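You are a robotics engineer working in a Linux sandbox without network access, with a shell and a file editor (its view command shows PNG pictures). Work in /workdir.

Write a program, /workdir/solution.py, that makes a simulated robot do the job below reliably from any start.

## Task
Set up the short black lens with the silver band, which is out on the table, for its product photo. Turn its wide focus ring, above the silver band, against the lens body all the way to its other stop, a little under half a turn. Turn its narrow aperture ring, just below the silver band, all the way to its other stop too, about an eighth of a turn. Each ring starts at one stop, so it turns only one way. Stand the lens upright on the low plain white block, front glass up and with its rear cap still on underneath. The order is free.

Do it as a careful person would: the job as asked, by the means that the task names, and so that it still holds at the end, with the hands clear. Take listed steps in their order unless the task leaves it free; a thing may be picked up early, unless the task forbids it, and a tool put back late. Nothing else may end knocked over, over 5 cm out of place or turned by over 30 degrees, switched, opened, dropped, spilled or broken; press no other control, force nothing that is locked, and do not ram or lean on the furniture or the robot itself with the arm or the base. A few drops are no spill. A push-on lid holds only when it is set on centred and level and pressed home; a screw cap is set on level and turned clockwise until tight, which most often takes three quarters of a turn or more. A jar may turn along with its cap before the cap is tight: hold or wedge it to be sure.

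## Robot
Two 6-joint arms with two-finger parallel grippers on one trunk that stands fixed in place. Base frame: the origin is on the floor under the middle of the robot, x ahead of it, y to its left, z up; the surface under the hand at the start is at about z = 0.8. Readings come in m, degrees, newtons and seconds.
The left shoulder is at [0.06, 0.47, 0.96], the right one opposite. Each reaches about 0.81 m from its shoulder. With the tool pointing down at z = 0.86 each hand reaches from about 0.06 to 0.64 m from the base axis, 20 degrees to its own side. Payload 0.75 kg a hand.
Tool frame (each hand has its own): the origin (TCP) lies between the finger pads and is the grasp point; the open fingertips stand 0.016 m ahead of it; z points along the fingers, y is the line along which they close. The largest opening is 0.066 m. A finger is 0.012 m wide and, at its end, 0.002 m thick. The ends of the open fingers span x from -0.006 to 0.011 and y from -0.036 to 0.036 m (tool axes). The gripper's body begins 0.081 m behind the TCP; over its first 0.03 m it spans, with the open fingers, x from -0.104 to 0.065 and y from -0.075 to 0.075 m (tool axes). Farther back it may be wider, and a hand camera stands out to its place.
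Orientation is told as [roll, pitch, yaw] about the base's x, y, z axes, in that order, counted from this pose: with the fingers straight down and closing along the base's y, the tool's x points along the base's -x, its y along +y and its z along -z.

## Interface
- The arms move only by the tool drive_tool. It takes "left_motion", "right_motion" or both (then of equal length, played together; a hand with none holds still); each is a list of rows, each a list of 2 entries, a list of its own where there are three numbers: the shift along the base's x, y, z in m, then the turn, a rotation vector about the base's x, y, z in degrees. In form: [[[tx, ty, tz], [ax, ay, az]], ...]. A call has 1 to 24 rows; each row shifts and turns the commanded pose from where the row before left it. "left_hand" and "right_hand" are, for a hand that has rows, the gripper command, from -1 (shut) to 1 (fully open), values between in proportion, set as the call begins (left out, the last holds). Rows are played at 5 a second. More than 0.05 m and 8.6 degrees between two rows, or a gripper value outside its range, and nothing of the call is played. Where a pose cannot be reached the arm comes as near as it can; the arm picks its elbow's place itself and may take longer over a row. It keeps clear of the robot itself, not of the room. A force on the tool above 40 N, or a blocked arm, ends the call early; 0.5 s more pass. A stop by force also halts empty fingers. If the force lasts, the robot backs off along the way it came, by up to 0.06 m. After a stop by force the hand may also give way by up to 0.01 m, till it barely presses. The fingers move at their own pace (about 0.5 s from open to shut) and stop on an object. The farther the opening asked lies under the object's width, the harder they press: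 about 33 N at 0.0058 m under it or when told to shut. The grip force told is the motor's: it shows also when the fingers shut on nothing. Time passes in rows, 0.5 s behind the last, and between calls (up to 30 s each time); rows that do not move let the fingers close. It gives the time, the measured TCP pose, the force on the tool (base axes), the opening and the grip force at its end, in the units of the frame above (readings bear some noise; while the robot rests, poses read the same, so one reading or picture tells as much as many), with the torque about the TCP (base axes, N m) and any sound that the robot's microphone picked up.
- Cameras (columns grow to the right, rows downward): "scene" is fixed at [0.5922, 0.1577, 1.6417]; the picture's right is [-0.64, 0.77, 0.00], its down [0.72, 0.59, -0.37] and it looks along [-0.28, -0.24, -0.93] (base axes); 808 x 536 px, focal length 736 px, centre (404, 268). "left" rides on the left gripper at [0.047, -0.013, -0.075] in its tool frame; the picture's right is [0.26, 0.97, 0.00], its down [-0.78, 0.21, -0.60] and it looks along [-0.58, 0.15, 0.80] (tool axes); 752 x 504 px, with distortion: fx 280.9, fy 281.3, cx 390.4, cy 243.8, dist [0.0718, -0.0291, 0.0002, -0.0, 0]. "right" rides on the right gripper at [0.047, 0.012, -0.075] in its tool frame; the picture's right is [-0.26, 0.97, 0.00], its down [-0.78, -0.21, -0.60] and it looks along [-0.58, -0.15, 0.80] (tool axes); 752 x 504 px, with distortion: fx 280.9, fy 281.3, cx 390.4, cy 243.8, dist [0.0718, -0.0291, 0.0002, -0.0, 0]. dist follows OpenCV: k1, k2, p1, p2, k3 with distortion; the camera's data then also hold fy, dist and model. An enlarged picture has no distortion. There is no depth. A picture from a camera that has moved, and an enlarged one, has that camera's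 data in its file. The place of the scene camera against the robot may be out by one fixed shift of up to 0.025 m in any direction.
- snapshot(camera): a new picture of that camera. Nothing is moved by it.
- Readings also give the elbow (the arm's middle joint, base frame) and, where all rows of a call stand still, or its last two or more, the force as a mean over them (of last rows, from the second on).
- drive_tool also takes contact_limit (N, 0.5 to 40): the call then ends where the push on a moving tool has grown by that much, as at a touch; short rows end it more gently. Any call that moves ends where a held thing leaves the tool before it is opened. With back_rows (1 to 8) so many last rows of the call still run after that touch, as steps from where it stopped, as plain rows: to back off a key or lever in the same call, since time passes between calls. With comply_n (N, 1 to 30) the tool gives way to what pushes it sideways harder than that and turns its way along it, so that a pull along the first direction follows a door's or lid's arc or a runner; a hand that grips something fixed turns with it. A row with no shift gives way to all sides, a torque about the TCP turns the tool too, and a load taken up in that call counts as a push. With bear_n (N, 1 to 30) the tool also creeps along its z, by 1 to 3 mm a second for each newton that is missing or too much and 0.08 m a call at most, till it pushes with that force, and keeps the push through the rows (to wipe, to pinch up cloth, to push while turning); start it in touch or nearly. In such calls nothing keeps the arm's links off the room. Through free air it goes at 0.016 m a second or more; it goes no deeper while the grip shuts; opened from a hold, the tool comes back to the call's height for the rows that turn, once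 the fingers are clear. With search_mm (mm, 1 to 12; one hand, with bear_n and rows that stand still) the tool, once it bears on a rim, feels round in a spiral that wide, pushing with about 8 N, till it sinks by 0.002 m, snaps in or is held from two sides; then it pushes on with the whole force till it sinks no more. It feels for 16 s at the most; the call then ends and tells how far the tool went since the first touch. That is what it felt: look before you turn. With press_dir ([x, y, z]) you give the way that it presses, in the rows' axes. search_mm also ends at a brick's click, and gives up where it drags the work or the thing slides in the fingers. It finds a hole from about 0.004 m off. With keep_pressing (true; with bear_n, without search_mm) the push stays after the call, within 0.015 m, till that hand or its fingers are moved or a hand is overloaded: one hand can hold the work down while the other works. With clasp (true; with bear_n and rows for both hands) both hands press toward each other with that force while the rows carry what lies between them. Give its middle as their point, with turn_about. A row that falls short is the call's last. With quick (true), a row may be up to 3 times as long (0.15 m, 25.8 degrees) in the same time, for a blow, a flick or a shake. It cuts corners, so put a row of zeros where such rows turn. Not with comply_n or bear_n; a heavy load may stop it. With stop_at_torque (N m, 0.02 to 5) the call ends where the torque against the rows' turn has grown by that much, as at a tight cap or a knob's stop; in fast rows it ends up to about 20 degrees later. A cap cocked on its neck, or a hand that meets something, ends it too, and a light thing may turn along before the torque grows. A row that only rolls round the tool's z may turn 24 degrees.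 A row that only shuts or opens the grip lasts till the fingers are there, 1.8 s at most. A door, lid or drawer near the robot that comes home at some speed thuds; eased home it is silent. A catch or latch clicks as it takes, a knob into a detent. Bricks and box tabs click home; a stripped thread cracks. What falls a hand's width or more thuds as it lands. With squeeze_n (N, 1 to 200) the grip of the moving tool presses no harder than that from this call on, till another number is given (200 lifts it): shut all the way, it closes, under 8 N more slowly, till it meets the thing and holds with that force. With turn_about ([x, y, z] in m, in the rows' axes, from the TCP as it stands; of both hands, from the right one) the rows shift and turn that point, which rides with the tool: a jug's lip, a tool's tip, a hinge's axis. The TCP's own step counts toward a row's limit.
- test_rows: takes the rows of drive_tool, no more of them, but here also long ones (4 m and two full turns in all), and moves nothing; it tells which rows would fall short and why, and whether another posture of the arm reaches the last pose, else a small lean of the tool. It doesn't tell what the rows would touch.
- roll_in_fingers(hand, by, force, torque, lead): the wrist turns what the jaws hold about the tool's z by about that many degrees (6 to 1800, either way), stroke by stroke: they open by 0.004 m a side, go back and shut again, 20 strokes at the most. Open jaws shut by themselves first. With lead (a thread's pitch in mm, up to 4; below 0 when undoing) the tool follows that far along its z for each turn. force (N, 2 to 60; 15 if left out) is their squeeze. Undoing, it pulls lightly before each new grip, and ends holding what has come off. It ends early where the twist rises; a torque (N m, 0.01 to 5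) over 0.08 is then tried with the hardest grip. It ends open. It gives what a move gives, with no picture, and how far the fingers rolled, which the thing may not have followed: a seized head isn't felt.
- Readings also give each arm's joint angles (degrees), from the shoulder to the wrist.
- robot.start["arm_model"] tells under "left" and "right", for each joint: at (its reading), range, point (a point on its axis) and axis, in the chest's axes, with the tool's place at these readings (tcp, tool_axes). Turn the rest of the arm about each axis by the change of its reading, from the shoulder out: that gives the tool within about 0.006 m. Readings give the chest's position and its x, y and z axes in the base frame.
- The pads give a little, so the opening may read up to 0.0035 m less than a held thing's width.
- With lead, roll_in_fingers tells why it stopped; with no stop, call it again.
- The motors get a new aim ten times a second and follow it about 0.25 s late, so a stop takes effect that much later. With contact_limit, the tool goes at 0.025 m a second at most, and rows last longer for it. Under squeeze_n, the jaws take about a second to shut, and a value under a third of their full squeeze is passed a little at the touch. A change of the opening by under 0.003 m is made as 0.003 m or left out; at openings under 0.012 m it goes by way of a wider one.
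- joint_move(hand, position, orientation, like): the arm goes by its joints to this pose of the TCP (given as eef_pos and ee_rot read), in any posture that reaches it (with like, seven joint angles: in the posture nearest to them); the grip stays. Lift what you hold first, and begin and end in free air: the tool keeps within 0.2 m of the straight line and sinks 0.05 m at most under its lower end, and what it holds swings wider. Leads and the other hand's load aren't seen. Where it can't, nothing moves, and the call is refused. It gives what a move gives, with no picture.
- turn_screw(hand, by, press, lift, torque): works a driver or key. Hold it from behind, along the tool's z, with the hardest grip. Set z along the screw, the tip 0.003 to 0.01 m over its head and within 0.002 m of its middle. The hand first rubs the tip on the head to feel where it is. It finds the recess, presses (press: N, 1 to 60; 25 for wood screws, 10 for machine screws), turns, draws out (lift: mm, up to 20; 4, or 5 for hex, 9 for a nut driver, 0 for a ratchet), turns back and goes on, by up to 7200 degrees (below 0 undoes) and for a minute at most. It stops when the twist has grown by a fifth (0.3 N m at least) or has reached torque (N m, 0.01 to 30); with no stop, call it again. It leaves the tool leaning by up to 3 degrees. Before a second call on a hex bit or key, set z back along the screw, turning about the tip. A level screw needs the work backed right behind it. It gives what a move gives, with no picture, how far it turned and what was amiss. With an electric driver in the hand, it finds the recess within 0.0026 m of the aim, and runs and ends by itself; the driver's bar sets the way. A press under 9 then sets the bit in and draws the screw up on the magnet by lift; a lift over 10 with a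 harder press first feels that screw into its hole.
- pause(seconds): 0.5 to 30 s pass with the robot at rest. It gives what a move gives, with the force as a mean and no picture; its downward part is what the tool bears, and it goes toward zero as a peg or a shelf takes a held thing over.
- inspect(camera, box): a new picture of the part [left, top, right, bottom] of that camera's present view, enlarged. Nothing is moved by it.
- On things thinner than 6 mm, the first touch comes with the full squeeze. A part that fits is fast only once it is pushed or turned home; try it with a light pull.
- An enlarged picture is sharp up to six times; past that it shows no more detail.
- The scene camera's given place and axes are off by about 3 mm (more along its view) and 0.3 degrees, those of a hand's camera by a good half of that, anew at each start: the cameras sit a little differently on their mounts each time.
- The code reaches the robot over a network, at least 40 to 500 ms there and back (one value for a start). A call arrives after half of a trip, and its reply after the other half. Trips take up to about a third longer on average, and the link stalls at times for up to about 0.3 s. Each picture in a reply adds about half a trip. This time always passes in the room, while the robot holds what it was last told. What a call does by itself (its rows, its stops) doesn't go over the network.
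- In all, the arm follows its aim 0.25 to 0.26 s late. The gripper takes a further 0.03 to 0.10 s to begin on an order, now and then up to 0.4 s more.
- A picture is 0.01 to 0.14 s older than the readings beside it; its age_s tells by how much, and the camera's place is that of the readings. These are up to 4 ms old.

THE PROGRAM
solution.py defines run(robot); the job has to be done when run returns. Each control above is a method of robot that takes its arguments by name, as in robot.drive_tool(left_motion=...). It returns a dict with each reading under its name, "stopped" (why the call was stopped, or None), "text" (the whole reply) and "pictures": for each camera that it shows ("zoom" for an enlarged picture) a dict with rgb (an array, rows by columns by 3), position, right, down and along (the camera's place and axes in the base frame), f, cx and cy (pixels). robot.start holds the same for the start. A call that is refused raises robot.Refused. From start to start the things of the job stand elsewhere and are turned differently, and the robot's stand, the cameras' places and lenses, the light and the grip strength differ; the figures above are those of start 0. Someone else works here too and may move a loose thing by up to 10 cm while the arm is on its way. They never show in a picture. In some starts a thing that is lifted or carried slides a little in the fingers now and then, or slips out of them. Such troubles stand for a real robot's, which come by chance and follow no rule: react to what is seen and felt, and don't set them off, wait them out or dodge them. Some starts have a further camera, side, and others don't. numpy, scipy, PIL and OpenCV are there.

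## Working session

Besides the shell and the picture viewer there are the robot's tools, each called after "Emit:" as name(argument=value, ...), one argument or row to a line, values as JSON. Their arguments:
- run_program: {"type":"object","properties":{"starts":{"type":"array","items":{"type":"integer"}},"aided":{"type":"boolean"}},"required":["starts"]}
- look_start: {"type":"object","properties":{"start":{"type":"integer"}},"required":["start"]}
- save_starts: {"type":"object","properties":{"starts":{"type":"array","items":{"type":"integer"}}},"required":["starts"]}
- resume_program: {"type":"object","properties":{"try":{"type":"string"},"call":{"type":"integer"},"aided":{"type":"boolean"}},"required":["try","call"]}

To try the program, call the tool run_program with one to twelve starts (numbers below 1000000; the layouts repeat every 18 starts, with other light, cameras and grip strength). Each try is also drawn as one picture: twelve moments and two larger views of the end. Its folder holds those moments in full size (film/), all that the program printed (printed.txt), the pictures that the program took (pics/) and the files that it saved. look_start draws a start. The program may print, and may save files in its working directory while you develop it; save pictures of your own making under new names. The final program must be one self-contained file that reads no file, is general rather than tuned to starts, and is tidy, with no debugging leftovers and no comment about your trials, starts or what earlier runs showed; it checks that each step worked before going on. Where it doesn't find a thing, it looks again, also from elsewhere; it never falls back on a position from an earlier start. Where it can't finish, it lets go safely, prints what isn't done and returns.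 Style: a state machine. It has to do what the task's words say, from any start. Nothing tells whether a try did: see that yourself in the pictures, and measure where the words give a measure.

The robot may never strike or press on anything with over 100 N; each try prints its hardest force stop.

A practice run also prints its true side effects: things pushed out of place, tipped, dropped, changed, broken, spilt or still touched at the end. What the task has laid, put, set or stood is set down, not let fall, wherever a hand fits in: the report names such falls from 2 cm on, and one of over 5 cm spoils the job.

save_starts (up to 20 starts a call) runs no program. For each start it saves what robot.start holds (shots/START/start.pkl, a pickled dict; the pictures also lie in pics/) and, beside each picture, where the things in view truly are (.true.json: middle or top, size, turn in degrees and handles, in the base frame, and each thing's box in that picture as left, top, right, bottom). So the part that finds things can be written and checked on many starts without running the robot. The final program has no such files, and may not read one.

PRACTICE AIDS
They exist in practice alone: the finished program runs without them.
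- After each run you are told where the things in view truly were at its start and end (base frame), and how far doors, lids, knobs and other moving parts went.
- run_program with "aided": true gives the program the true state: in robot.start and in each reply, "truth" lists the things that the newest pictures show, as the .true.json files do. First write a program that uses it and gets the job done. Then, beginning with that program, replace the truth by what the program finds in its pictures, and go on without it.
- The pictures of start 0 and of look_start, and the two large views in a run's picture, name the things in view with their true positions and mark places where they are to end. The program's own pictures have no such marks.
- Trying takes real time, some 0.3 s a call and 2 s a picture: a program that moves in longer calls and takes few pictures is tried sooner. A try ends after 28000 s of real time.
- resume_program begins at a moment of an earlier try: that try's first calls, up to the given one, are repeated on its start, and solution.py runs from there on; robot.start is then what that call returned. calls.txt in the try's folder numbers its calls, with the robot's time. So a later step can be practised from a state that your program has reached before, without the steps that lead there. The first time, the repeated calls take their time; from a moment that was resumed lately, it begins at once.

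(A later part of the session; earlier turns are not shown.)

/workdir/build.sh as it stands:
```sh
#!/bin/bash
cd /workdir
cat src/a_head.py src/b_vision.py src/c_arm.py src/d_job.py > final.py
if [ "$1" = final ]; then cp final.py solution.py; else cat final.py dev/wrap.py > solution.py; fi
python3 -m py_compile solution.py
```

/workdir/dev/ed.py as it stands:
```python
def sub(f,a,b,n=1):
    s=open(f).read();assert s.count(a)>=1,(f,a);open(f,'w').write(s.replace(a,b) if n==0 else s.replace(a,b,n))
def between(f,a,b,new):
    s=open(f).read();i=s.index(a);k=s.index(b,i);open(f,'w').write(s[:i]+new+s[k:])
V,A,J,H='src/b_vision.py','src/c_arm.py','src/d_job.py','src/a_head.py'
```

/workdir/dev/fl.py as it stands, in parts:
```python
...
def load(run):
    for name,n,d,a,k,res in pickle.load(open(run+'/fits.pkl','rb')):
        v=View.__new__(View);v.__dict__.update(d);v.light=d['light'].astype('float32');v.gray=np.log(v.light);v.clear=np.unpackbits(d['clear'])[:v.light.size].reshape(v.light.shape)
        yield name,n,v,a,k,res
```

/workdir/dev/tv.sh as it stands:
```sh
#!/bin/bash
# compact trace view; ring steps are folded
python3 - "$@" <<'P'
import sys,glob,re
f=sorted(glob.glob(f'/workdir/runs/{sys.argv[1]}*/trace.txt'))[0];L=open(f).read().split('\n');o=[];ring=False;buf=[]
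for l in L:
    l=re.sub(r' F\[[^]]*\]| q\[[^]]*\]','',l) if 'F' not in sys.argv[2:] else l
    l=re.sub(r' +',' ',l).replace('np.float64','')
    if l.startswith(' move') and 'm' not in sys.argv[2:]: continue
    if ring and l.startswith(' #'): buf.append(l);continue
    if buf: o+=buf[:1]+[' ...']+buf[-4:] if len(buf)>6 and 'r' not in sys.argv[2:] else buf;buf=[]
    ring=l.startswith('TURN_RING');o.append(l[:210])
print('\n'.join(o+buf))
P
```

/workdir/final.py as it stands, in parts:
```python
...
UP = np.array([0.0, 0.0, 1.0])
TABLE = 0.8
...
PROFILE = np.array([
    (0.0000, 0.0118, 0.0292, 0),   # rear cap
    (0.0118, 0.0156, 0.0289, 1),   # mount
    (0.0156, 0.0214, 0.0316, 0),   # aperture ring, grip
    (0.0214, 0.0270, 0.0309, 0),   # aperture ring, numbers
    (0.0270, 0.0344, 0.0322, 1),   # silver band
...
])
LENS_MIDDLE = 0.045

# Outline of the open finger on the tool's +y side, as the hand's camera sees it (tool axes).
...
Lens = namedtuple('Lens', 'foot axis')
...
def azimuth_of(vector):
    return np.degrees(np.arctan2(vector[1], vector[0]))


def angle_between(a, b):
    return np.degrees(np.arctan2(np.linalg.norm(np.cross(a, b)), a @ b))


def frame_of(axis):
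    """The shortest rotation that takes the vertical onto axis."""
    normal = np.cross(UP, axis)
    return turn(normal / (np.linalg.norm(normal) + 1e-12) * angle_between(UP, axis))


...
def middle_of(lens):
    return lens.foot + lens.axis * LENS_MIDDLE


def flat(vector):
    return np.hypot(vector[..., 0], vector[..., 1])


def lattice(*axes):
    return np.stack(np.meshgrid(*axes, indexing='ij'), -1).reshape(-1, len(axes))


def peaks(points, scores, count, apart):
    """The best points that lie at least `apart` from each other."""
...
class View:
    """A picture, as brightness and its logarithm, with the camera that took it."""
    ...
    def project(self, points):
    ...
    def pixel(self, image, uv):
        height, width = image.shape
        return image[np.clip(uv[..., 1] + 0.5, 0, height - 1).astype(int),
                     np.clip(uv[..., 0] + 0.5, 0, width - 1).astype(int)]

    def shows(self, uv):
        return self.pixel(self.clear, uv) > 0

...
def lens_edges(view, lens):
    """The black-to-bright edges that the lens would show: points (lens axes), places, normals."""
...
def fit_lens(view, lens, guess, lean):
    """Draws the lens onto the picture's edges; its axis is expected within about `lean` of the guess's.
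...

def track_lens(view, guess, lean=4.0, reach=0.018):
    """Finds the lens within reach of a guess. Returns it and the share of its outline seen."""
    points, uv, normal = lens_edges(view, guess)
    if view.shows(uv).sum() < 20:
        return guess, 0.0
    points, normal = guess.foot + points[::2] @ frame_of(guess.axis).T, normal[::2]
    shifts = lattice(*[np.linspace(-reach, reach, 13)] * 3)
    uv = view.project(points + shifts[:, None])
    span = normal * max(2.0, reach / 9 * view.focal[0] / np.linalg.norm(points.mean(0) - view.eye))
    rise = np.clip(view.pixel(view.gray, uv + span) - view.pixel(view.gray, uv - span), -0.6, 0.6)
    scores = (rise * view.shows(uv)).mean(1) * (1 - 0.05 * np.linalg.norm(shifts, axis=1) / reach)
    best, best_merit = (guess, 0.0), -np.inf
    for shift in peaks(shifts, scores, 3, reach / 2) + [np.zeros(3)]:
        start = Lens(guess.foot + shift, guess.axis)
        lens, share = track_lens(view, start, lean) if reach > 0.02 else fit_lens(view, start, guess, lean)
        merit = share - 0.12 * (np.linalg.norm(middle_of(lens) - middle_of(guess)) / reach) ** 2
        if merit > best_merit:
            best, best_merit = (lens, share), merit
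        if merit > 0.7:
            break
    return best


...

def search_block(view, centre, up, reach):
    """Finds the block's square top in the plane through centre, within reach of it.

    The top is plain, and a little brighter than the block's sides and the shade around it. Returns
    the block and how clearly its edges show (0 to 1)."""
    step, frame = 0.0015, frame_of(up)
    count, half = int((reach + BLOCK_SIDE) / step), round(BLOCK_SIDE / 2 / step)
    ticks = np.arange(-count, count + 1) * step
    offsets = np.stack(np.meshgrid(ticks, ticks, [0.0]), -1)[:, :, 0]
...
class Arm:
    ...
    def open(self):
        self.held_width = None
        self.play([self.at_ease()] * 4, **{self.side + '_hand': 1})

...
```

Emit:
run_program(
  starts=[0,1,2,3,4,5,6,8,10,11,14,15],
  aided=true,
)

```text
start 0: the program ran to its end; ended at 79 s after 34 calls; force stops 0; side effects: rear cap tipped; picture: runs/017_start0/film.png
truly, at the start (base frame, m): focus ring middle [0.49, 0.09, 0.857], turned to 0.0 degrees (shut 0.0, open 150.0); fixed telephoto aperture ring middle [0.49, 0.09, 0.818], turned to 0.0 degrees (shut 0.0, open 45.0); rear lens cap middle [0.49, 0.09, 0.806], turned -90.0 degrees; low display block middle [0.509, -0.076, 0.82], turned -120.0 degrees; fixed telephoto lens middle [0.49, 0.09, 0.848], turned -90.0 degrees; zip pull middle [0.662, 0.32, 0.86], turned -169.0 degrees
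truly, at the end (base frame, m): focus ring middle [0.54, 0.033, 0.833], turned to 0.0 degrees (shut 0.0, open 150.0); fixed telephoto aperture ring middle [0.521, -0.001, 0.833], turned to 0.0 degrees (shut 0.0, open 45.0); rear lens cap middle [0.514, -0.012, 0.833], turned -30.0 degrees; low display block middle [0.509, -0.076, 0.82], turned -120.0 degrees; fixed telephoto lens middle [0.535, 0.025, 0.833], turned -30.0 degrees; fifty-five millimetre lens cap middle [0.65, -0.42, 0.802], turned -90.0 degrees; zip pull middle [0.662, 0.32, 0.86], turned -169.0 degrees
truly, parts that move: focus ring turns from 0 (shut) to 150 (open) degrees: 0 at the start, 0 to 0 on the way, 0 at the end; fixed telephoto aperture ring turns from 0 (shut) to 45 (open) degrees: 0 at the start, 0 to 0 on the way, 0 at the end
dropped:  cap[0.514, -0.012, 0.833] y-30.0 t90 foc 0.0 ap 0.0 [0.535, 0.025, 0.833] block [0.509, -0.076, 0.82]
then:  cap[0.514, -0.012, 0.833] y-30.0 t90 foc 0.0 ap 0.0

start 1: the program ran to its end; ended at 81 s after 40 calls; force stops 0; side effects: rear cap tipped; picture: runs/017_start1/film.png
truly, at the start (base frame, m): focus ring middle [0.49, 0.04, 0.857], turned to 0.0 degrees (shut 0.0, open 150.0); fixed telephoto aperture ring middle [0.49, 0.04, 0.818], turned to 0.0 degrees (shut 0.0, open 45.0); rear lens cap middle [0.49, 0.04, 0.806], turned -90.0 degrees; low display block middle [0.539, -0.118, 0.82], turned 30.0 degrees; fixed telephoto lens middle [0.49, 0.04, 0.848], turned -90.0 degrees; zip pull middle [0.662, 0.27, 0.86], turned -169.0 degrees
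truly, at the end (base frame, m): focus ring middle [0.471, -0.023, 0.833], turned to 0.0 degrees (shut 0.0, open 150.0); fixed telephoto aperture ring middle [0.486, -0.058, 0.833], turned to 0.0 degrees (shut 0.0, open 45.0); rear lens cap middle [0.491, -0.07, 0.833], turned -157.0 degrees; low display block middle [0.539, -0.118, 0.82], turned 30.0 degrees; fixed telephoto lens middle [0.475, -0.031, 0.833], turned -157.0 degrees; fifty-five millimetre lens cap middle [0.65, -0.47, 0.802], turned -90.0 degrees; zip pull middle [0.662, 0.27, 0.86], turned -169.0 degrees
truly, parts that move: focus ring turns from 0 (shut) to 150 (open) degrees: 0 at the start, 0 to 0 on the way, 0 at the end; fixed telephoto aperture ring turns from 0 (shut) to 45 (open) degrees: 0 at the start, 0 to 0 on the way, 0 at the end; battery door turns from 0 (shut) to 110 (open) degrees: 0 at the start, 0 to 0 on the way, 0 at the end
dropped:  cap[0.491, -0.07, 0.833] y-157.0 t90 foc 0.0 ap 0.0 [0.475, -0.031, 0.833] block [0.539, -0.118, 0.82]
then:  cap[0.491, -0.07, 0.833] y-157.0 t90 foc 0.0 ap 0.0

start 2: the program ran to its end; ended at 82 s after 41 calls; force stops 0; side effects: rear cap tipped; picture: runs/017_start2/film.png
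truly, at the start (base frame, m): focus ring middle [0.44, 0.09, 0.857], turned to 0.0 degrees (shut 0.0, open 150.0); fixed telephoto aperture ring middle [0.44, 0.09, 0.818], turned to 0.0 degrees (shut 0.0, open 45.0); rear lens cap middle [0.44, 0.09, 0.806], turned -90.0 degrees; low display block middle [0.452, -0.107, 0.82], turned 59.0 degrees; fixed telephoto lens middle [0.44, 0.09, 0.848], turned -90.0 degrees; zip pull middle [0.612, 0.32, 0.86], turned -169.0 degrees; zip pull middle [0.69, 0.26, 0.849], turned -91.0 degrees; zip pull middle [0.741, 0.294, 1.031], turned -84.0 degrees
truly, at the end (base frame, m): focus ring middle [0.36, -0.026, 0.833], turned to 0.1 degrees (shut 0.0, open 150.0); fixed telephoto aperture ring middle [0.394, -0.045, 0.833], turned to 0.0 degrees (shut 0.0, open 45.0); rear lens cap middle [0.405, -0.052, 0.833], turned -120.0 degrees; low display block middle [0.452, -0.107, 0.82], turned 59.0 degrees; fixed telephoto lens middle [0.368, -0.031, 0.833], turned -120.0 degrees; fifty-five millimetre lens cap middle [0.6, -0.42, 0.802], turned -90.0 degrees; zip pull middle [0.612, 0.32, 0.86], turned -169.0 degrees; memory card middle [0.736, -0.273, 0.801], turned -100.0 degrees
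truly, parts that move: focus ring turns from 0 (shut) to 150 (open) degrees: 0 at the start, 0 to 0.1 on the way, 0.1 at the end; fixed telephoto aperture ring turns from 0 (shut) to 45 (open) degrees: 0 at the start, 0 to 0 on the way, 0 at the end
dropped:  cap[0.405, -0.052, 0.833] y-120.0 t90 foc 0.1 ap 0.0 [0.368, -0.031, 0.833] block [0.452, -0.107, 0.82]
then:  cap[0.405, -0.052, 0.833] y-120.0 t90 foc 0.1 ap 0.0

start 3: the program ran to its end; ended at 74 s after 35 calls; force stops 0; side effects: rear cap tipped; picture: runs/017_start3/film.png
truly, at the start (base frame, m): focus ring middle [0.44, 0.09, 0.857], turned to 0.0 degrees (shut 0.0, open 150.0); fixed telephoto aperture ring middle [0.44, 0.09, 0.818], turned to 0.0 degrees (shut 0.0, open 45.0); rear lens cap middle [0.44, 0.09, 0.806], turned -90.0 degrees; low display block middle [0.47, -0.073, 0.82], turned -96.0 degrees; fixed telephoto lens middle [0.44, 0.09, 0.848], turned -90.0 degrees; zip pull middle [0.612, 0.32, 0.86], turned -169.0 degrees
truly, at the end (base frame, m): focus ring middle [0.439, 0.039, 0.833], turned to 0.0 degrees (shut 0.0, open 150.0); fixed telephoto aperture ring middle [0.432, 0.001, 0.833], turned to 0.0 degrees (shut 0.0, open 45.0); rear lens cap middle [0.43, -0.011, 0.833], turned 170.0 degrees; low display block middle [0.47, -0.073, 0.82], turned -96.0 degrees; fixed telephoto lens middle [0.437, 0.03, 0.833], turned 170.0 degrees; fifty-five millimetre lens cap middle [0.6, -0.42, 0.802], turned -90.0 degrees; zip pull middle [0.612, 0.32, 0.86], turned -169.0 degrees; memory card middle [0.736, -0.273, 0.801], turned -100.0 degrees; camera battery middle [0.756, -0.176, 0.806], turned -82.0 degrees
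truly, parts that move: focus ring turns from 0 (shut) to 150 (open) degrees: 0 at the start, 0 to 0 on the way, 0 at the end; fixed telephoto aperture ring turns from 0 (shut) to 45 (open) degrees: 0 at the start, 0 to 0.2 on the way, 0 at the end
dropped:  cap[0.43, -0.011, 0.833] y170.0 t90 foc 0.0 ap 0.0 [0.437, 0.03, 0.833] block [0.47, -0.073, 0.82]
then:  cap[0.43, -0.011, 0.833] y170.0 t90 foc 0.0 ap 0.0

start 4: the program ran to its end; ended at 14 s after 7 calls; force stops 0; side effects: none; picture: runs/017_start4/film.png
truly, at the start (base frame, m): focus ring middle [0.54, 0.14, 0.857], turned to 0.0 degrees (shut 0.0, open 150.0); fixed telephoto aperture ring middle [0.54, 0.14, 0.818], turned to 0.0 degrees (shut 0.0, open 45.0); rear lens cap middle [0.54, 0.14, 0.806], turned -90.0 degrees; low display block middle [0.552, 0.02, 0.82], turned 176.0 degrees; fixed telephoto lens middle [0.54, 0.14, 0.848], turned -90.0 degrees
truly, at the end (base frame, m): focus ring middle [0.54, 0.14, 0.857], turned to 0.0 degrees (shut 0.0, open 150.0); fixed telephoto aperture ring middle [0.54, 0.14, 0.818], turned to 0.0 degrees (shut 0.0, open 45.0); rear lens cap middle [0.54, 0.14, 0.806], turned -90.0 degrees; low display block middle [0.552, 0.02, 0.82], turned 176.0 degrees; fixed telephoto lens middle [0.54, 0.14, 0.848], turned -90.0 degrees; fifty-five millimetre lens cap middle [0.7, -0.37, 0.802], turned -90.0 degrees
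truly, parts that move: focus ring turns from 0 (shut) to 150 (open) degrees: 0 at the start, 0 to 0 on the way, 0 at the end; fixed telephoto aperture ring turns from 0 (shut) to 45 (open) degrees: 0 at the start, 0 to 0 on the way, 0 at the end
drop test the lens is out of reach
then:  cap[0.54, 0.14, 0.806] y-90.0 t0 foc 0.0 ap 0.0

start 5: the program ran to its end; ended at 71 s after 38 calls; force stops 0; side effects: rear cap tipped; picture: runs/017_start5/film.png
truly, at the start (base frame, m): focus ring middle [0.49, 0.04, 0.857], turned to 0.0 degrees (shut 0.0, open 150.0); fixed telephoto aperture ring middle [0.49, 0.04, 0.818], turned to 0.0 degrees (shut 0.0, open 45.0); rear lens cap middle [0.49, 0.04, 0.806], turned -90.0 degrees; low display block middle [0.531, -0.127, 0.82], turned -100.0 degrees; fixed telephoto lens middle [0.49, 0.04, 0.848], turned -90.0 degrees
truly, at the end (base frame, m): focus ring middle [0.441, -0.039, 0.833], turned to 0.0 degrees (shut 0.0, open 150.0); fixed telephoto aperture ring middle [0.461, -0.072, 0.833], turned to 0.0 degrees (shut 0.0, open 45.0); rear lens cap middle [0.467, -0.083, 0.833], turned -150.0 degrees; low display block middle [0.534, -0.129, 0.82], turned -102.0 degrees; fixed telephoto lens middle [0.446, -0.047, 0.833], turned -150.0 degrees; zip pull middle [0.662, 0.27, 0.86], turned -169.0 degrees
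truly, parts that move: focus ring turns from 0 (shut) to 150 (open) degrees: 0 at the start, 0 to 0 on the way, 0 at the end; fixed telephoto aperture ring turns from 0 (shut) to 45 (open) degrees: 0 at the start, 0 to 0 on the way, 0 at the end; battery door turns from 0 (shut) to 110 (open) degrees: 0 at the start, 0 to 0 on the way, 0 at the end
dropped:  cap[0.467, -0.083, 0.833] y-150.0 t90 foc 0.0 ap 0.0 [0.446, -0.047, 0.833] block [0.534, -0.129, 0.82]
then:  cap[0.467, -0.083, 0.833] y-150.0 t90 foc 0.0 ap 0.0

start 6: the program ran to its end; ended at 90 s after 43 calls; force stops 0; side effects: rear cap tipped; picture: runs/017_start6/film.png
truly, at the start (base frame, m): focus ring middle [0.49, 0.09, 0.857], turned to 0.0 degrees (shut 0.0, open 150.0); fixed telephoto aperture ring middle [0.49, 0.09, 0.818], turned to 0.0 degrees (shut 0.0, open 45.0); rear lens cap middle [0.49, 0.09, 0.806], turned -90.0 degrees; low display block middle [0.514, -0.07, 0.82], turned 38.0 degrees; fixed telephoto lens middle [0.49, 0.09, 0.848], turned -90.0 degrees; zip pull middle [0.662, 0.32, 0.86], turned -169.0 degrees
truly, at the end (base frame, m): focus ring middle [0.425, 0.009, 0.833], turned to 0.0 degrees (shut 0.0, open 150.0); fixed telephoto aperture ring middle [0.449, -0.021, 0.833], turned to 0.0 degrees (shut 0.0, open 45.0); rear lens cap middle [0.457, -0.031, 0.833], turned -142.0 degrees; low display block middle [0.514, -0.07, 0.82], turned 38.0 degrees; fixed telephoto lens middle [0.431, 0.002, 0.833], turned -142.0 degrees; fifty-five millimetre lens cap middle [0.65, -0.42, 0.802], turned -90.0 degrees; zip pull middle [0.662, 0.32, 0.86], turned -169.0 degrees
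truly, parts that move: focus ring turns from 0 (shut) to 150 (open) degrees: 0 at the start, 0 to 0 on the way, 0 at the end; fixed telephoto aperture ring turns from 0 (shut) to 45 (open) degrees: 0 at the start, 0 to 0 on the way, 0 at the end
dropped:  cap[0.457, -0.031, 0.833] y-142.0 t90 foc 0.0 ap 0.0 [0.431, 0.002, 0.833] block [0.514, -0.07, 0.82]
then:  cap[0.457, -0.031, 0.833] y-142.0 t90 foc 0.0 ap 0.0

start 8: the program ran to its end; ended at 83 s after 43 calls; force stops 0; side effects: rear cap tipped; picture: runs/017_start8/film.png
truly, at the start (base frame, m): focus ring middle [0.44, 0.09, 0.857], turned to 0.0 degrees (shut 0.0, open 150.0); fixed telephoto aperture ring middle [0.44, 0.09, 0.818], turned to 0.0 degrees (shut 0.0, open 45.0); rear lens cap middle [0.44, 0.09, 0.806], turned -90.0 degrees; low display block middle [0.465, -0.085, 0.82], turned -73.0 degrees; fixed telephoto lens middle [0.44, 0.09, 0.848], turned -90.0 degrees; zip pull middle [0.612, 0.32, 0.86], turned -169.0 degrees; zip pull middle [0.69, 0.26, 0.849], turned -91.0 degrees; zip pull middle [0.741, 0.293, 1.031], turned -84.0 degrees; card door middle [0.644, 0.497, 0.936], turned to -0.0 degrees (shut 0.0, open 120.0); battery door middle [0.668, 0.464, 0.915], turned to 0.0 degrees (shut 0.0, open 110.0); flash battery door middle [0.696, 0.407, 0.873], turned to -0.0 degrees (shut 0.0, open 120.0); flash gun middle [0.709, 0.407, 0.842], turned 153.0 degrees
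truly, at the end (base frame, m): focus ring middle [0.468, 0.04, 0.833], turned to 0.0 degrees (shut 0.0, open 150.0); fixed telephoto aperture ring middle [0.479, 0.003, 0.833], turned to 0.0 degrees (shut 0.0, open 45.0); rear lens cap middle [0.483, -0.009, 0.833], turned -163.0 degrees; low display block middle [0.465, -0.085, 0.82], turned -73.0 degrees; fixed telephoto lens middle [0.47, 0.032, 0.833], turned -163.0 degrees; fifty-five millimetre lens cap middle [0.6, -0.42, 0.802], turned -90.0 degrees; zip pull middle [0.612, 0.32, 0.86], turned -169.0 degrees; memory card middle [0.736, -0.273, 0.801], turned -100.0 degrees; camera battery middle [0.756, -0.177, 0.806], turned -82.0 degrees
truly, parts that move: focus ring turns from 0 (shut) to 150 (open) degrees: 0 at the start, 0 to 0 on the way, 0 at the end; fixed telephoto aperture ring turns from 0 (shut) to 45 (open) degrees: 0 at the start, 0 to 0.1 on the way, 0 at the end; card door turns from 0 (shut) to 120 (open) degrees: -0 at the start, -0 to -0 on the way, -0 at the end; battery door turns from 0 (shut) to 110 (open) degrees: 0 at the start, 0 to 0 on the way, 0 at the end; flash battery door turns from 0 (shut) to 120 (open) degrees: -0 at the start, -0 to -0 on the way, -0 at the end
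dropped:  cap[0.483, -0.009, 0.833] y-163.0 t90 foc 0.0 ap 0.0 [0.47, 0.032, 0.833] block [0.465, -0.085, 0.82]
then:  cap[0.483, -0.009, 0.833] y-163.0 t90 foc 0.0 ap 0.0

start 10: the program ran to its end; ended at 105 s after 44 calls; force stops 4, the hardest at 40 N; side effects: none; picture: runs/017_start10/film.png
truly, at the start (base frame, m): focus ring middle [0.44, 0.14, 0.857], turned to 0.0 degrees (shut 0.0, open 150.0); fixed telephoto aperture ring middle [0.44, 0.14, 0.818], turned to 0.0 degrees (shut 0.0, open 45.0); rear lens cap middle [0.44, 0.14, 0.806], turned -90.0 degrees; low display block middle [0.471, 0.009, 0.82], turned -137.0 degrees; fixed telephoto lens middle [0.44, 0.14, 0.848], turned -90.0 degrees; zip pull middle [0.612, 0.37, 0.86], turned -169.0 degrees; zip pull middle [0.741, 0.343, 1.031], turned -84.0 degrees; zip pull middle [0.69, 0.31, 0.849], turned -91.0 degrees
truly, at the end (base frame, m): focus ring middle [0.447, 0.143, 0.857], turned to 0.0 degrees (shut 0.0, open 150.0); fixed telephoto aperture ring middle [0.447, 0.143, 0.818], turned to 0.0 degrees (shut 0.0, open 45.0); rear lens cap middle [0.447, 0.143, 0.806], turned -91.0 degrees; low display block middle [0.471, 0.009, 0.82], turned -137.0 degrees; fixed telephoto lens middle [0.447, 0.143, 0.848], turned -91.0 degrees; fifty-five millimetre lens cap middle [0.6, -0.37, 0.802], turned -90.0 degrees; zip pull middle [0.612, 0.37, 0.86], turned -169.0 degrees; memory card middle [0.736, -0.223, 0.801], turned -100.0 degrees
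truly, parts that move: focus ring turns from 0 (shut) to 150 (open) degrees: 0 at the start, 0 to 0 on the way, 0 at the end; fixed telephoto aperture ring turns from 0 (shut) to 45 (open) degrees: 0 at the start, 0 to 0 on the way, 0 at the end
drop test stopped in row 4 (right hand): the force on the tool passed its limit at 40 N (the readings are from after the stop); the commanded pose is now the measured one
then:  cap[0.447, 0.143, 0.806] y-91.0 t0 foc 0.0 ap 0.0

start 11: the program ran to its end; ended at 73 s after 35 calls; force stops 0; side effects: rear cap tipped; picture: runs/017_start11/film.png
truly, at the start (base frame, m): focus ring middle [0.49, 0.09, 0.857], turned to 0.0 degrees (shut 0.0, open 150.0); fixed telephoto aperture ring middle [0.49, 0.09, 0.818], turned to 0.0 degrees (shut 0.0, open 45.0); rear lens cap middle [0.49, 0.09, 0.806], turned -90.0 degrees; low display block middle [0.532, -0.063, 0.82], turned 38.0 degrees; fixed telephoto lens middle [0.49, 0.09, 0.848], turned -90.0 degrees
truly, at the end (base frame, m): focus ring middle [0.516, 0.064, 0.833], turned to 0.5 degrees (shut 0.0, open 150.0); fixed telephoto aperture ring middle [0.534, 0.029, 0.833], turned to 0.0 degrees (shut 0.0, open 45.0); rear lens cap middle [0.54, 0.018, 0.833], turned -153.0 degrees; low display block middle [0.532, -0.063, 0.82], turned 38.0 degrees; fixed telephoto lens middle [0.52, 0.056, 0.833], turned -153.0 degrees; zip pull middle [0.662, 0.32, 0.86], turned -169.0 degrees
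truly, parts that move: focus ring turns from 0 (shut) to 150 (open) degrees: 0 at the start, 0 to 0.5 on the way, 0.5 at the end; fixed telephoto aperture ring turns from 0 (shut) to 45 (open) degrees: 0 at the start, 0 to 0 on the way, 0 at the end
dropped:  cap[0.54, 0.018, 0.833] y-153.0 t90 foc 0.5 ap 0.0 [0.52, 0.056, 0.833] block [0.532, -0.063, 0.82]
then:  cap[0.54, 0.018, 0.833] y-153.0 t90 foc 0.5 ap 0.0

start 14: the program ran to its end; ended at 63 s after 32 calls; force stops 0; side effects: rear cap tipped; picture: runs/017_start14/film.png
truly, at the start (base frame, m): focus ring middle [0.54, 0.04, 0.857], turned to 0.0 degrees (shut 0.0, open 150.0); fixed telephoto aperture ring middle [0.54, 0.04, 0.818], turned to 0.0 degrees (shut 0.0, open 45.0); rear lens cap middle [0.54, 0.04, 0.806], turned -90.0 degrees; low display block middle [0.57, -0.1, 0.82], turned -82.0 degrees; fixed telephoto lens middle [0.54, 0.04, 0.848], turned -90.0 degrees; zip pull middle [0.712, 0.27, 0.86], turned -169.0 degrees
truly, at the end (base frame, m): focus ring middle [0.58, 0.031, 0.833], turned to 0.7 degrees (shut 0.0, open 150.0); fixed telephoto aperture ring middle [0.584, -0.007, 0.833], turned to 0.0 degrees (shut 0.0, open 45.0); rear lens cap middle [0.585, -0.019, 0.833], turned 6.0 degrees; low display block middle [0.57, -0.1, 0.82], turned -82.0 degrees; fixed telephoto lens middle [0.581, 0.022, 0.833], turned 6.0 degrees
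truly, parts that move: focus ring turns from 0 (shut) to 150 (open) degrees: 0 at the start, 0 to 0.7 on the way, 0.7 at the end; fixed telephoto aperture ring turns from 0 (shut) to 45 (open) degrees: 0 at the start, 0 to 0 on the way, 0 at the end
dropped:  cap[0.585, -0.019, 0.833] y6.0 t90 foc 0.7 ap 0.0 [0.581, 0.022, 0.833] block [0.57, -0.1, 0.82]
then:  cap[0.585, -0.019, 0.833] y6.0 t90 foc 0.7 ap 0.0

start 15: the program ran to its end; ended at 62 s after 30 calls; force stops 0; side effects: none; picture: runs/017_start15/film.png
truly, at the start (base frame, m): focus ring middle [0.49, 0.09, 0.857], turned to 0.0 degrees (shut 0.0, open 150.0); fixed telephoto aperture ring middle [0.49, 0.09, 0.818], turned to 0.0 degrees (shut 0.0, open 45.0); rear lens cap middle [0.49, 0.09, 0.806], turned -90.0 degrees; low display block middle [0.5, -0.087, 0.82], turned -73.0 degrees; fixed telephoto lens middle [0.49, 0.09, 0.848], turned -90.0 degrees; zip pull middle [0.662, 0.32, 0.86], turned -169.0 degrees
truly, at the end (base frame, m): focus ring middle [0.494, 0.094, 0.857], turned to 0.0 degrees (shut 0.0, open 150.0); fixed telephoto aperture ring middle [0.494, 0.094, 0.818], turned to 0.0 degrees (shut 0.0, open 45.0); rear lens cap middle [0.494, 0.094, 0.806], turned -92.0 degrees; low display block middle [0.5, -0.087, 0.82], turned -73.0 degrees; fixed telephoto lens middle [0.494, 0.094, 0.848], turned -92.0 degrees; fifty-five millimetre lens cap middle [0.65, -0.42, 0.802], turned -90.0 degrees; zip pull middle [0.662, 0.32, 0.86], turned -169.0 degrees
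truly, parts that move: focus ring turns from 0 (shut) to 150 (open) degrees: 0 at the start, 0 to 0 on the way, 0 at the end; fixed telephoto aperture ring turns from 0 (shut) to 45 (open) degrees: 0 at the start, 0 to 0 on the way, 0 at the end
drop test the lens has slid to the fingertips
then:  cap[0.494, 0.094, 0.806] y-92.0 t0 foc 0.0 ap 0.0
```

```bash
cd /workdir; dev/tv.sh 017_start15 | cut -c1-200 | head -60; dev/tv.sh 017_start10 F | cut -c1-220 | sed -n '/TRANSFER/,$p' | head -30
```

```text
SURVEY
 #1 4s joint r n0 p[ 358.2 -200. 1018.1] Tz 0.00 0.02 w 66.0 66.0 cap[0.49, 0.09, 0.806] y-90.0 t0 foc 0.0 ap 0.0
 #2 5s joint l n0 p[ 288.3 214.6 1060.5] Tz 0.02 0.06 w 66.0 66.0 cap[0.49, 0.09, 0.806] y-90.0 t0 foc 0.0 ap 0.0
 search_block v1 top[497.3 -76.8 840. ] yaw 15 share 0.82 [0.5, -0.087, 0.82]
 search_lens v2 foot[486.7 100.9 806. ] tilt[0.3 0.3] share 0.96 cap[0.49, 0.09, 0.806] y-90.0 t0 foc 0.0 ap 0.0
TAKE right 38.254 20
 #4 11s drive r n18 p[408.1 40.7 891.1] Tz 0.02 -0.06 w 66.0 66.0 cap[0.49, 0.09, 0.806] y-90.0 t0 foc 0.0 ap 0.0
 track_lens v3 foot[504.1 73.7 795.7] tilt[ 0.9 -1.9] share 0.83 cap[0.49, 0.09, 0.806] y-90.0 t0 foc 0.0 ap 0.0
 #6 14s drive r n10 p[428.7 9.4 890.2] Tz 0.05 -0.01 w 66.0 66.0 cap[0.49, 0.09, 0.806] y-90.0 t0 foc 0.0 ap 0.0
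 track_lens v4 foot[506. 74.2 797.8] tilt[ 1.3 -1.6] share 0.81 cap[0.49, 0.09, 0.806] y-90.0 t0 foc 0.0 ap 0.0
 #8 19s drive r n13 p[469.2 40.9 890.8] Tz 0.05 -0.09 w 66.0 66.0 cap[0.49, 0.09, 0.806] y-90.0 t0 foc 0.0 ap 0.0
 track_lens v5 foot[501.4 77.3 798.4] tilt[ 2.4 -1.9] share 0.73 cap[0.49, 0.09, 0.806] y-90.0 t0 foc 0.0 ap 0.0
 #10 22s drive r n9 p[466.8 43.7 894.5] Tz 0.03 0.17 w 66.0 66.0 cap[0.49, 0.09, 0.806] y-90.0 t0 foc 0.0 ap 0.0
 track_lens v6 foot[500.6 77.5 797.8] tilt[ 2.6 -1.7] share 0.79 cap[0.49, 0.09, 0.806] y-90.0 t0 foc 0.0 ap 0.0
 #12 27s drive r n17 p[496.6 69.2 887.3] Tz 0.05 0.01 w 66.0 66.0 cap[0.49, 0.09, 0.806] y-90.0 t0 foc 0.0 ap 0.0
 track_lens v7 foot[498. 79.1 799.3] tilt[ 2.9 -1.9] share 0.63 cap[0.49, 0.09, 0.806] y-90.0 t0 foc 0.0 ap 0.0
 #14 30s drive r n6 p[495.6 70.2 887.8] Tz 0.04 -0.03 w 66.0 59.5 -1 cap[0.491, 0.089, 0.806] y-90.0 t0 foc 0.0 ap 0.0
 #15 32s drive r n6 p[496. 70.1 888. ] Tz 0.05 -0.13 w 66.0 59.3 -1 cap[0.492, 0.089, 0.806] y-90.0 t0 foc 0.0 ap 0.0
 search_block v8 top[497.8 -78.2 840. ] yaw 18 share 0.65 [0.5, -0.087, 0.82]
TRANSFER right [0.468, -0.026, 0.84] 0.84 -6.781
BRING right 0.013
 #17 36s drive r n10 p[495.4 71.1 892.5] Tz 0.03 -0.22 w 66.0 59.3 cap[0.49, 0.09, 0.81] y-90.0 t0 foc 0.0 ap 0.0
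 #18 38s drive r n10 p[495.4 68.6 890.4] Tz 0.01 -0.22 w 66.0 59.3 cap[0.49, 0.087, 0.808] y-90.0 t1 foc 0.0 ap 0.0
 #19 41s drive r n10 p[496.3 71.1 897.6] Tz 0.01 -0.07 w 66.0 59.0 cap[0.492, 0.09, 0.807] y-92.0 t0 foc 0.0 ap 0.0
 track_lens v9 foot[500.3 80. 799.1] tilt[ 3. -2.3] share 0.52 cap[0.492, 0.09, 0.807] y-92.0 t0 foc 0.0 ap 0.0
LET_GO
 #21 43s drive r n2 p[496.9 70.5 898.7] Tz 0.01 0.33 w 66.0 59.0 cap[0.493, 0.09, 0.808] y-92.0 t1 foc 0.0 ap 0.0
 #22 44s drive r n2 p[497.3 70.8 899.7] Tz 0.04 0.26 w 66.0 59.0 cap[0.494, 0.091, 0.809] y-92.0 t1 foc 0.0 ap 0.0
 #23 46s drive r n2 p[497.6 71.9 902. ] Tz 0.03 -0.04 w 66.0 59.0 cap[0.494, 0.093, 0.811] y-92.0 t2 foc 0.0 ap 0.0
 #24 47s drive r n4 p[497.8 71.1 901.3] Tz -0.01 0.06 w 66.0 66.0 1 cap[0.494, 0.094, 0.806] y-92.0 t0 foc 0.0 ap 0.0
 #25 51s drive r n15 p[498. 70.1 967.7] Tz 0.03 0.05 w 66.0 66.0 cap[0.494, 0.094, 0.806] y-92.0 t0 foc 0.0 ap 0.0
 #26 54s drive r n11 p[497.5 72. 958.3] Tz 0.03 -0.03 w 66.0 66.0 cap[0.494, 0.094, 0.806] y-92.0 t0 foc 0.0 ap 0.0
 #27 56s drive l n4 p[ 287.7 217. 1062.3] Tz -0.03 -0.12 w 66.0 66.0 1 cap[0.494, 0.094, 0.806] y-92.0 t0 foc 0.0 ap 0.0
 #28 58s joint r n0 p[ 358.1 -200.3 1018.1] Tz 0.00 -0.05 w 66.0 66.0 cap[0.494, 0.094, 0.806] y-92.0 t0 foc 0.0 ap 0.0

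TRANSFER right [0.464, 0.07, 0.84] 0.84 -5.273
BRING right 0.013
 #23 55s drive r n10 p[441.6 123.9 893.2] F[ 7.5 13.7 -11.3] Tz 0.00 0.00 w 65.9 58.9 q[ 62.3 49. 70.3 68.9 -19.2 -59.6] cap[0.439, 0.138, 0.807] y-90.0 t0 foc 0.0 ap 0.0
 #24 58s drive r n10 p[442. 122.5 894.2] F[ 8.3 14.2 -14.6] Tz 0.00 -0.06 w 65.9 58.9 q[ 62.2 48.8 70.6 68.7 -19.4 -59.3] cap[0.439, 0.137, 0.808] y-90.0 t0 foc 0.0 ap 0.0
 #25 61s drive r n10 p[441.5 125.4 899.4] F[ 11.3 19.4 -15.4] Tz -0.01 0.17 w 65.9 58.9 q[ 62.3 48.6 70. 69.2 -19.1 -59.7] cap[0.439, 0.14, 0.813] y-90.0 t0 foc 0.0 ap 0.0
 #26 63s drive r n9 p[441.9 123.3 896.2] F[-2.8 -3.6 -0.7] Tz 0.02 -0.25 w 65.9 58.9 q[ 62.2 48.6 70.1 72.5 -18.8 -63.2] stopped in row 4 (right hand): the force on the tool passed its limit at 40 N (the readin
 #27 67s drive r n12 p[444.2 127.8 909.1] F[ 4.6 9.2 -18.1] Tz 0.05 -0.18 w 65.9 58.9 q[ 62.3 48.4 69. 70.4 -19.3 -61.4] cap[0.443, 0.144, 0.823] y-90.0 t1 foc 0.0 ap 0.0
 track_lens v10 foot[450. 134.7 818. ] tilt[ 0.8 -1. ] share 0.50 cap[0.443, 0.144, 0.823] y-90.0 t1 foc 0.0 ap 0.0
BRING right 0.013 [0.452, 0.114, 0.811] -1.486
 #29 69s drive r n11 p[445.4 122.7 903.5] F[ -9. -15.1 0. ] Tz -0.02 -0.24 w 65.9 58.9 q[ 62.1 48.4 70.1 68.8 -19.9 -59.3] stopped in row 3 (right hand): the force on the tool passed its limit at 40 N (the read
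 #30 71s drive r n12 p[445.1 119.8 898.3] F[ -7.5 -11.6 -0.5] Tz 0.01 -0.24 w 65.9 58.9 q[ 62. 48.4 71. 67.4 -20.2 -57.3] stopped in row 4 (right hand): the force on the tool passed its limit at 40 N (the readi
 #31 72s drive r n13 p[445.3 117.7 895. ] F[ -8. -12.5 0.4] Tz 0.05 -0.23 w 65.9 58.9 q[ 61.9 48.4 71.4 67.8 -20. -57.8] stopped in row 4 (right hand): the force on the tool passed its limit at 40 N (the readin
LET_GO
 #32 74s drive r n2 p[446.7 119.9 901.5] F[-0.9 -2.8 -9.9] Tz -0.02 0.41 w 65.9 58.9 q[ 62. 48.3 70.8 66.9 -20.5 -56.8] cap[0.445, 0.136, 0.815] y-92.0 t1 foc 0.0 ap 0.0
 #33 76s drive r n2 p[447.4 120.8 904.4] F[ 0.1 -0.9 -6.9] Tz 0.03 0.28 w 65.9 58.9 q[ 62. 48.3 70.6 66.3 -20.6 -56.1] cap[0.446, 0.138, 0.818] y-91.0 t2 foc 0.0 ap 0.0
 #34 77s drive r n2 p[447.7 121.5 906.2] F[-2.7 -6.1 -2.8] Tz 0.02 0.28 w 65.9 58.9 q[ 62. 48.3 70.6 65.4 -20.8 -55.1] cap[0.446, 0.139, 0.82] y-91.0 t2 foc 0.0 ap 0.0
 #35 79s drive r n4 p[448.7 123.9 925.6] F[ 1. 1.8 -8.9] Tz 0.00 0.09 w 65.9 65.9 q[ 62. 47.1 70.1 64.8 -20.9 -54.7] 1 cap[0.447, 0.143, 0.806] y-91.0 t0 foc 0.0 ap 0.0
 #36 82s drive r n12 p[449.6 128.5 986.2] F[ 4.9 9.4 -4.7] Tz 0.00 -0.23 w 65.9 65.9 q[ 62.1 42.8 68.1 71. -19.8 -61.5] cap[0.447, 0.143, 0.806] y-91.0 t0 foc 0.0 ap 0.0
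 #37 86s drive r n13 p[448.3 126.9 981. ] F[ 3.8 4. -1.5] Tz 0.05 0.33 w 65.9 65.9 q[ 62.2 42.8 68.7 71.7 -19.9 -62.3] cap[0.447, 0.143, 0.806] y-91.0 t0 foc 0.0 ap 0.0
 #38 89s drive r n12 p[448. 126.1 967.8] F[ 3.7 4.9 -2.5] Tz 0.00 0.00 w 65.9 65.9 q[ 62.2 43.6 69. 72.2 -19.9 -62.9] cap[0.447, 0.143, 0.806] y-91.0 t0 foc 0.0 ap 0.0
 #39 93s drive r n11 p[448.6 125. 963.5] F[-5.1 -9.3 0.7] Tz -0.02 -0.08 w 65.9 65.9 q[ 62.2 43.8 69.2 72.8 -20.2 -63.3] cap[0.447, 0.143, 0.806] y-91.0 t0 foc 0.0 ap 0.0
 #40 96s drive r n10 p[448.5 122.2 951.3] F[-5.1 -7.9 -0.7] Tz 0.00 -0.11 w 65.9 65.9 q[ 62. 44.3 69.9 73.1 -20. -63.5] cap[0.447, 0.143, 0.806] y-91.0 t0 foc 0.0 ap 0.0
 #41 98s drive l n4 p[ 288.8 216.6 1062.1] F[-0.6 1.2 2.4] Tz 0.04 -0.11 w 65.9 65.9 q[ 47.9 -12.5 104.3 0. 74.2 0. ] 1 cap[0.447, 0.143, 0.806] y-91.0 t0 foc 0.0 ap 0.0
 #42 100s joint r n0 p[ 358.2 -200.2 1018.1] F[ 9. 10.3 -3.6] Tz 0.00 -0.05 w 65.9 65.9 q[ 42.4 -13.2 146.8 0.8 -31.9 -0.6] cap[0.447, 0.143, 0.806] y-91.0 t0 foc 0.0 ap 0.0
```

```bash
cd /workdir; python3 - <<'E'
import glob,pickle,numpy as np
for f in sorted(glob.glob('runs/016_*/log.pkl'))+['runs/017_start15/log.pkl','runs/017_start10/log.pkl']:
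    L=pickle.load(open(f,'rb'));cap=None;seq=[];out=[]
    for name,k,r in L:
        for t in r.get('truth',[]):
            if t['name']=='fixed telephoto lens':cap=t['centre'][2]-.048
        h=[h for h in('left','right') if h+'_motion' in k]
        if name=='drive_tool' and len(h)==1 and len(k[h[0]+'_motion'])==2 and h[0]+'_hand' not in k:
            h=h[0];seq.append(f"{r[h+'_eef_pos'][2]*1e3:.1f}/{r[h+'_force'][2]:.0f}/{(cap*1e3-800)%40:.0f}");hh=h
        else:
            if len(seq)>=3: print(f.split('/')[1],hh[0],' '.join(seq))
            seq=[]
E
```

```text
016_start11 l 903.5/2/10 901.4/4/8 896.9/3/4 893.2/4/40 893.1/4/40 892.8/9/40
016_start11 l 899.4/2/5 897.3/3/2 894.8/9/40 894.5/12/40 894.4/17/40
016_start11 r 942.6/0/13 938.8/2/9 936.1/3/7 931.4/3/2 929.5/4/0 929.3/5/0
016_start12 l 902.8/-0/8 899.9/3/6 896.9/4/2 894.7/4/40 894.4/8/40 894.4/10/40
016_start12 l 899.6/1/1 899.0/2/40 898.7/7/40 898.0/11/40
016_start12 r 940.3/2/14 937.6/2/11 934.0/3/8 930.2/3/4 926.9/3/1 926.7/6/1 926.3/8/0
016_start20 l 906.1/2/10 903.5/2/7 900.1/4/4 896.7/4/40 896.2/8/40 895.9/10/40
016_start20 l 900.5/2/6 897.0/3/3 894.6/7/1 893.8/13/40 893.3/15/40
016_start20 r 930.1/2/5 927.3/1/2 924.9/4/0 924.3/6/0 923.9/8/0
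016_start21 l 898.4/2/6 894.5/2/2 892.5/5/40 891.9/10/40 892.0/12/40
016_start21 l 898.4/1/5 893.8/2/40 893.0/11/40 893.3/10/40
016_start21 r 943.5/3/12 937.7/3/6 933.8/3/2 931.7/5/0 931.2/4/0 931.2/8/0
016_start22 l 901.2/-1/10 897.9/4/6 894.5/3/3 891.7/5/40 891.5/8/40 891.5/10/40
016_start22 l 895.0/1/1 894.6/2/1 894.6/3/40 894.0/9/40
016_start22 r 940.1/2/6 936.0/1/2 933.9/2/0 933.8/4/0
016_start23 l 899.1/2/7 894.0/3/2 892.1/4/40 891.8/5/40
016_start23 l 899.6/2/6 894.8/2/1 893.5/10/40 893.4/13/40
016_start23 r 935.7/1/12 929.4/2/6 926.4/4/3 923.6/3/0 923.2/7/0 922.8/8/0
016_start24 l 912.7/1/10 910.1/2/7 905.6/2/3 902.8/4/40 902.5/9/40 902.5/11/40
016_start24 l 905.0/3/7 899.5/3/2 898.1/8/40 897.9/10/40
016_start25 l 909.1/3/10 905.9/3/7 901.8/3/3 899.5/6/40 898.9/7/40 898.8/9/40
016_start25 l 912.1/1/11 909.1/5/8 905.5/4/5 901.7/4/1 900.6/6/40 900.0/11/40
016_start25 l 904.5/-3/9 900.4/3/5 896.8/3/2 895.5/11/1 895.5/14/40
016_start25 r 944.2/2/6 939.7/1/2 938.7/3/0 938.4/4/0
016_start26 l 899.4/3/5 895.6/2/2 894.1/5/40 893.7/9/40
016_start26 l 899.9/-1/5 896.6/3/1 896.0/6/1 895.5/10/40
016_start26 r 943.2/4/10 938.6/3/5 934.2/4/1 933.4/6/0 933.0/8/0
016_start28 l 899.0/3/4 896.9/2/2 895.5/8/40 895.4/13/40
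016_start28 r 944.7/1/12 942.6/3/10 937.8/3/5 934.9/4/2 932.9/5/0 932.7/7/0
016_start5 l 899.4/2/6 896.2/3/3 893.3/3/40 893.0/6/40 892.7/8/40
016_start5 l 905.9/-2/12 900.7/2/7 896.6/2/3 894.5/5/40 893.8/12/40 893.9/15/40
016_start5 r 930.3/3/8 926.4/4/5 922.8/3/1 922.6/4/1 922.3/6/1
016_start9 l 907.5/-2/8 906.5/4/7 902.0/4/3 899.0/5/40 898.6/10/40 898.6/12/40
016_start9 l 902.9/2/6 900.7/4/4 897.9/6/1 897.0/9/40 896.4/14/40
016_start9 r 947.4/0/12 945.8/3/11 940.5/3/5 937.2/3/2 935.8/4/0 935.6/6/0
017_start15 r 898.7/-2/2 899.7/1/3 902.0/2/6
017_start10 r 901.5/-10/10 904.4/-7/13 906.2/-3/14
```

```bash
cd /workdir; python3 - <<'E'
exec(open('dev/ed.py').read())
sub(H,"LENS_MIDDLE = 0.045\n","LENS_MIDDLE, LENS_RADIUS = 0.045, PROFILE[:, 2].max()\n")
between(V,"def track_lens(","def search_block(",'''def edge_scores(view, lens, shifts, slack):
    """How well the picture shows the lens's edges, to within slack, at each of the shifts."""
    points, uv, normal = lens_edges(view, lens)
    if view.shows(uv).sum() < 20:
        return np.zeros(len(shifts))
    points, normal = lens.foot + points[::2] @ frame_of(lens.axis).T, normal[::2]
    uv = view.project(points + shifts[:, None])
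    span = normal * max(2.0, slack * view.focal[0] / np.linalg.norm(points.mean(0) - view.eye))
    rise = np.clip(view.pixel(view.gray, uv + span) - view.pixel(view.gray, uv - span), -0.6, 0.6)
    return (rise * view.shows(uv)).mean(1)


def track_lens(view, guess, lean=4.0, reach=0.018):
    """Finds the lens within reach of a guess. Returns it and the share of its outline seen."""
    shifts = lattice(*[np.linspace(-reach, reach, 13)] * 3)
    scores = edge_scores(view, guess, shifts, reach / 9) * (1 - 0.05 * np.linalg.norm(shifts, axis=1) / reach)
    best, best_merit = (guess, 0.0), -np.inf
    for shift in peaks(shifts, scores, 3, reach / 2) + [np.zeros(3)]:
        start = Lens(guess.foot + shift, guess.axis)
        lens, share = track_lens(view, start, lean) if reach > 0.02 else fit_lens(view, start, guess, lean)
        merit = share - 0.12 * (np.linalg.norm(middle_of(lens) - middle_of(guess)) / reach) ** 2
        if merit > best_merit:
            best, best_merit = (lens, share), merit
        if merit > 0.7:
            break
    return best


def dark_spots(view, level):
    """The places at that level where something black of about the lens's size may stand."""
    feet = lattice(np.arange(0.25, 0.74, 0.005), np.arange(-0.3, 0.36, 0.005), [level])
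    away = (feet - view.eye) * (1, 1, 0)
    away /= flat(away)[:, None] + 1e-9
    side = np.cross(UP, away)

    def brightness(offsets):
        uv = np.stack([view.project(feet + away * a + side * s + UP * h) for a, s, h in offsets])
        return view.pixel(view.gray, uv), view.shows(uv)

    inside, inside_shown = brightness([(0, s, h) for s in (-0.022, 0, 0.022) for h in (0.006, 0.05, 0.08)]
                                      + [(0.02, 0, 0.085), (-0.02, 0, 0.004)])
    outside, outside_shown = brightness([(0, s, h) for s in (-0.044, 0.044) for h in (0.0, 0.045, 0.089)]
                                        + [(a * 0.04, s, 0.045 + a * 0.045) for a in (1, -1) for s in (-0.022, 0.022)])
    dark = (inside * inside_shown).sum(0) / np.maximum(inside_shown.sum(0), 1)
    scores = (np.clip(outside - dark, 0, 1.5) * outside_shown).mean(0) - 0.5
    scores *= (inside_shown.mean(0) > 0.8) & (np.linalg.norm(feet - view.eye, axis=1) < view.focal[0] / 500)
    return peaks(feet, scores, 5, 0.03)


def search_lens(view, level):
    """Finds the lens standing anywhere in reach at that level. Returns it and the share of it seen."""
    best = None, 0.0
    for foot in dark_spots(view, level):
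        lens, share = track_lens(view, Lens(foot, UP), lean=2.0)
        if share > best[1] and abs(lens.foot[2] - level) < 0.06:
            best = lens, share
        if best[1] > 0.7:
            break
    return best


def search_fallen(view):
    """Finds the lens lying on the table. Returns it and the share of it seen."""
    shifts, starts = lattice(*[np.arange(-0.04, 0.041, 0.004)] * 2, [LENS_RADIUS]), []
    for spot in dark_spots(view, TABLE):
        for axis in map(heading, range(0, 360, 10)):
            lens = Lens(spot - axis * LENS_MIDDLE, axis)
            scores = edge_scores(view, lens, shifts, 0.003)
            starts.append((scores.max(), Lens(lens.foot + shifts[scores.argmax()], axis)))
    starts.sort(key=lambda start: -start[0])
    fits = [track_lens(view, lens, reach=0.012) for _, lens in starts[:6]]
    return max(fits, key=lambda fit: fit[1], default=(None, 0.0))


''')
E
./build.sh; cat > dev/f1.py <<'E'
exec(open('final.py').read())
import pickle,glob,time
np.set_printoptions(precision=3,suppress=True,linewidth=200)
for f in sorted(glob.glob('runs/017_*/fallen.pkl')):
    r=pickle.load(open(f,'rb'));T={t['name']:t for t in r['truth']}
    v=View(r['pictures']['scene']);t0=time.time()
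    a=np.array(T['focus ring']['centre'])-T['fixed telephoto aperture ring']['centre'] if 'fixed telephoto aperture ring' in T else np.zeros(3)
    l,s=search_lens(v,TABLE);t1=time.time();m,u=search_fallen(v)
    print(f.split('/')[1],T['fixed telephoto lens']['centre'],'az %.0f'%azimuth_of(a),'up %.2f'%s,'| fallen %.2f'%u,m and (middle_of(m),round(azimuth_of(m.axis)),round(angle_between(m.axis,UP))),len(dark_spots(v,TABLE)),'%.1f %.1f'%(t1-t0,time.time()-t1))
for s in range(18):
    v=View(pickle.load(open(f'shots/{s}/start.pkl','rb'))['pictures']['scene']);print(s,'%.2f %.2f'%(search_lens(v,TABLE)[1],search_fallen(v)[1]),end='; ')
E
python3 dev/f1.py
```

```text
017_start0 [0.535, 0.025, 0.833] az 61 up 0.60 | fallen 0.92 (array([0.523, 0.019, 0.828]), 61, 88) 5 1.4 3.7
017_start1 [0.475, -0.031, 0.833] az 113 up 0.38 | fallen 0.93 (array([ 0.483, -0.032,  0.817]), 112, 88) 5 1.4 3.9
017_start10 [0.447, 0.143, 0.848] az 0 up 0.92 | fallen 0.26 (array([0.467, 0.164, 0.85 ]), -119, 84) 5 0.2 4.5
017_start11 [0.52, 0.056, 0.833] az 117 up 0.35 | fallen 0.97 (array([0.54 , 0.054, 0.829]), 117, 89) 5 1.6 3.3
017_start14 [0.581, 0.022, 0.833] az 96 up 0.52 | fallen 0.96 (array([0.576, 0.028, 0.838]), 96, 90) 5 1.5 3.0
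017_start15 [0.494, 0.094, 0.848] az 0 up 0.95 | fallen 0.23 (array([0.479, 0.124, 0.827]), -59, 86) 5 0.1 6.4
017_start2 [0.368, -0.031, 0.833] az 151 up 0.66 | fallen 0.92 (array([ 0.368, -0.047,  0.837]), 149, 88) 5 2.6 5.4
017_start3 [0.437, 0.03, 0.833] az 80 up 0.39 | fallen 0.88 (array([0.442, 0.02 , 0.833]), 80, 89) 5 2.7 5.0
017_start4 [0.54, 0.14, 0.848] az 0 up 0.91 | fallen 0.29 (array([0.548, 0.164, 0.85 ]), -95, 84) 5 0.1 4.7
017_start5 [0.446, -0.047, 0.833] az 121 up 0.34 | fallen 0.92 (array([ 0.442, -0.038,  0.832]), 120, 88) 5 1.5 3.4
017_start6 [0.431, 0.002, 0.833] az 129 up 0.55 | fallen 0.95 (array([ 0.424, -0.01 ,  0.83 ]), 128, 88) 5 1.6 3.6
017_start8 [0.47, 0.032, 0.833] az 107 up 0.46 | fallen 0.99 (array([0.476, 0.017, 0.826]), 107, 88) 5 1.5 3.3
0 1.00 0.27; 1 0.81 0.32; 2 0.89 0.30; 3 0.89 0.39; 4 0.91 0.29; 5 0.94 0.27; 6 0.91 0.30; 7 0.95 0.27; 8 0.89 0.39; 9 0.84 0.31; 10 0.91 0.29; 11 0.90 0.26; 12 0.91 0.28; 13 0.94 0.26; 14 0.91 0.28; 15 0.97 0.23; 16 0.93 0.29; 17 1.00 0.24; 
```

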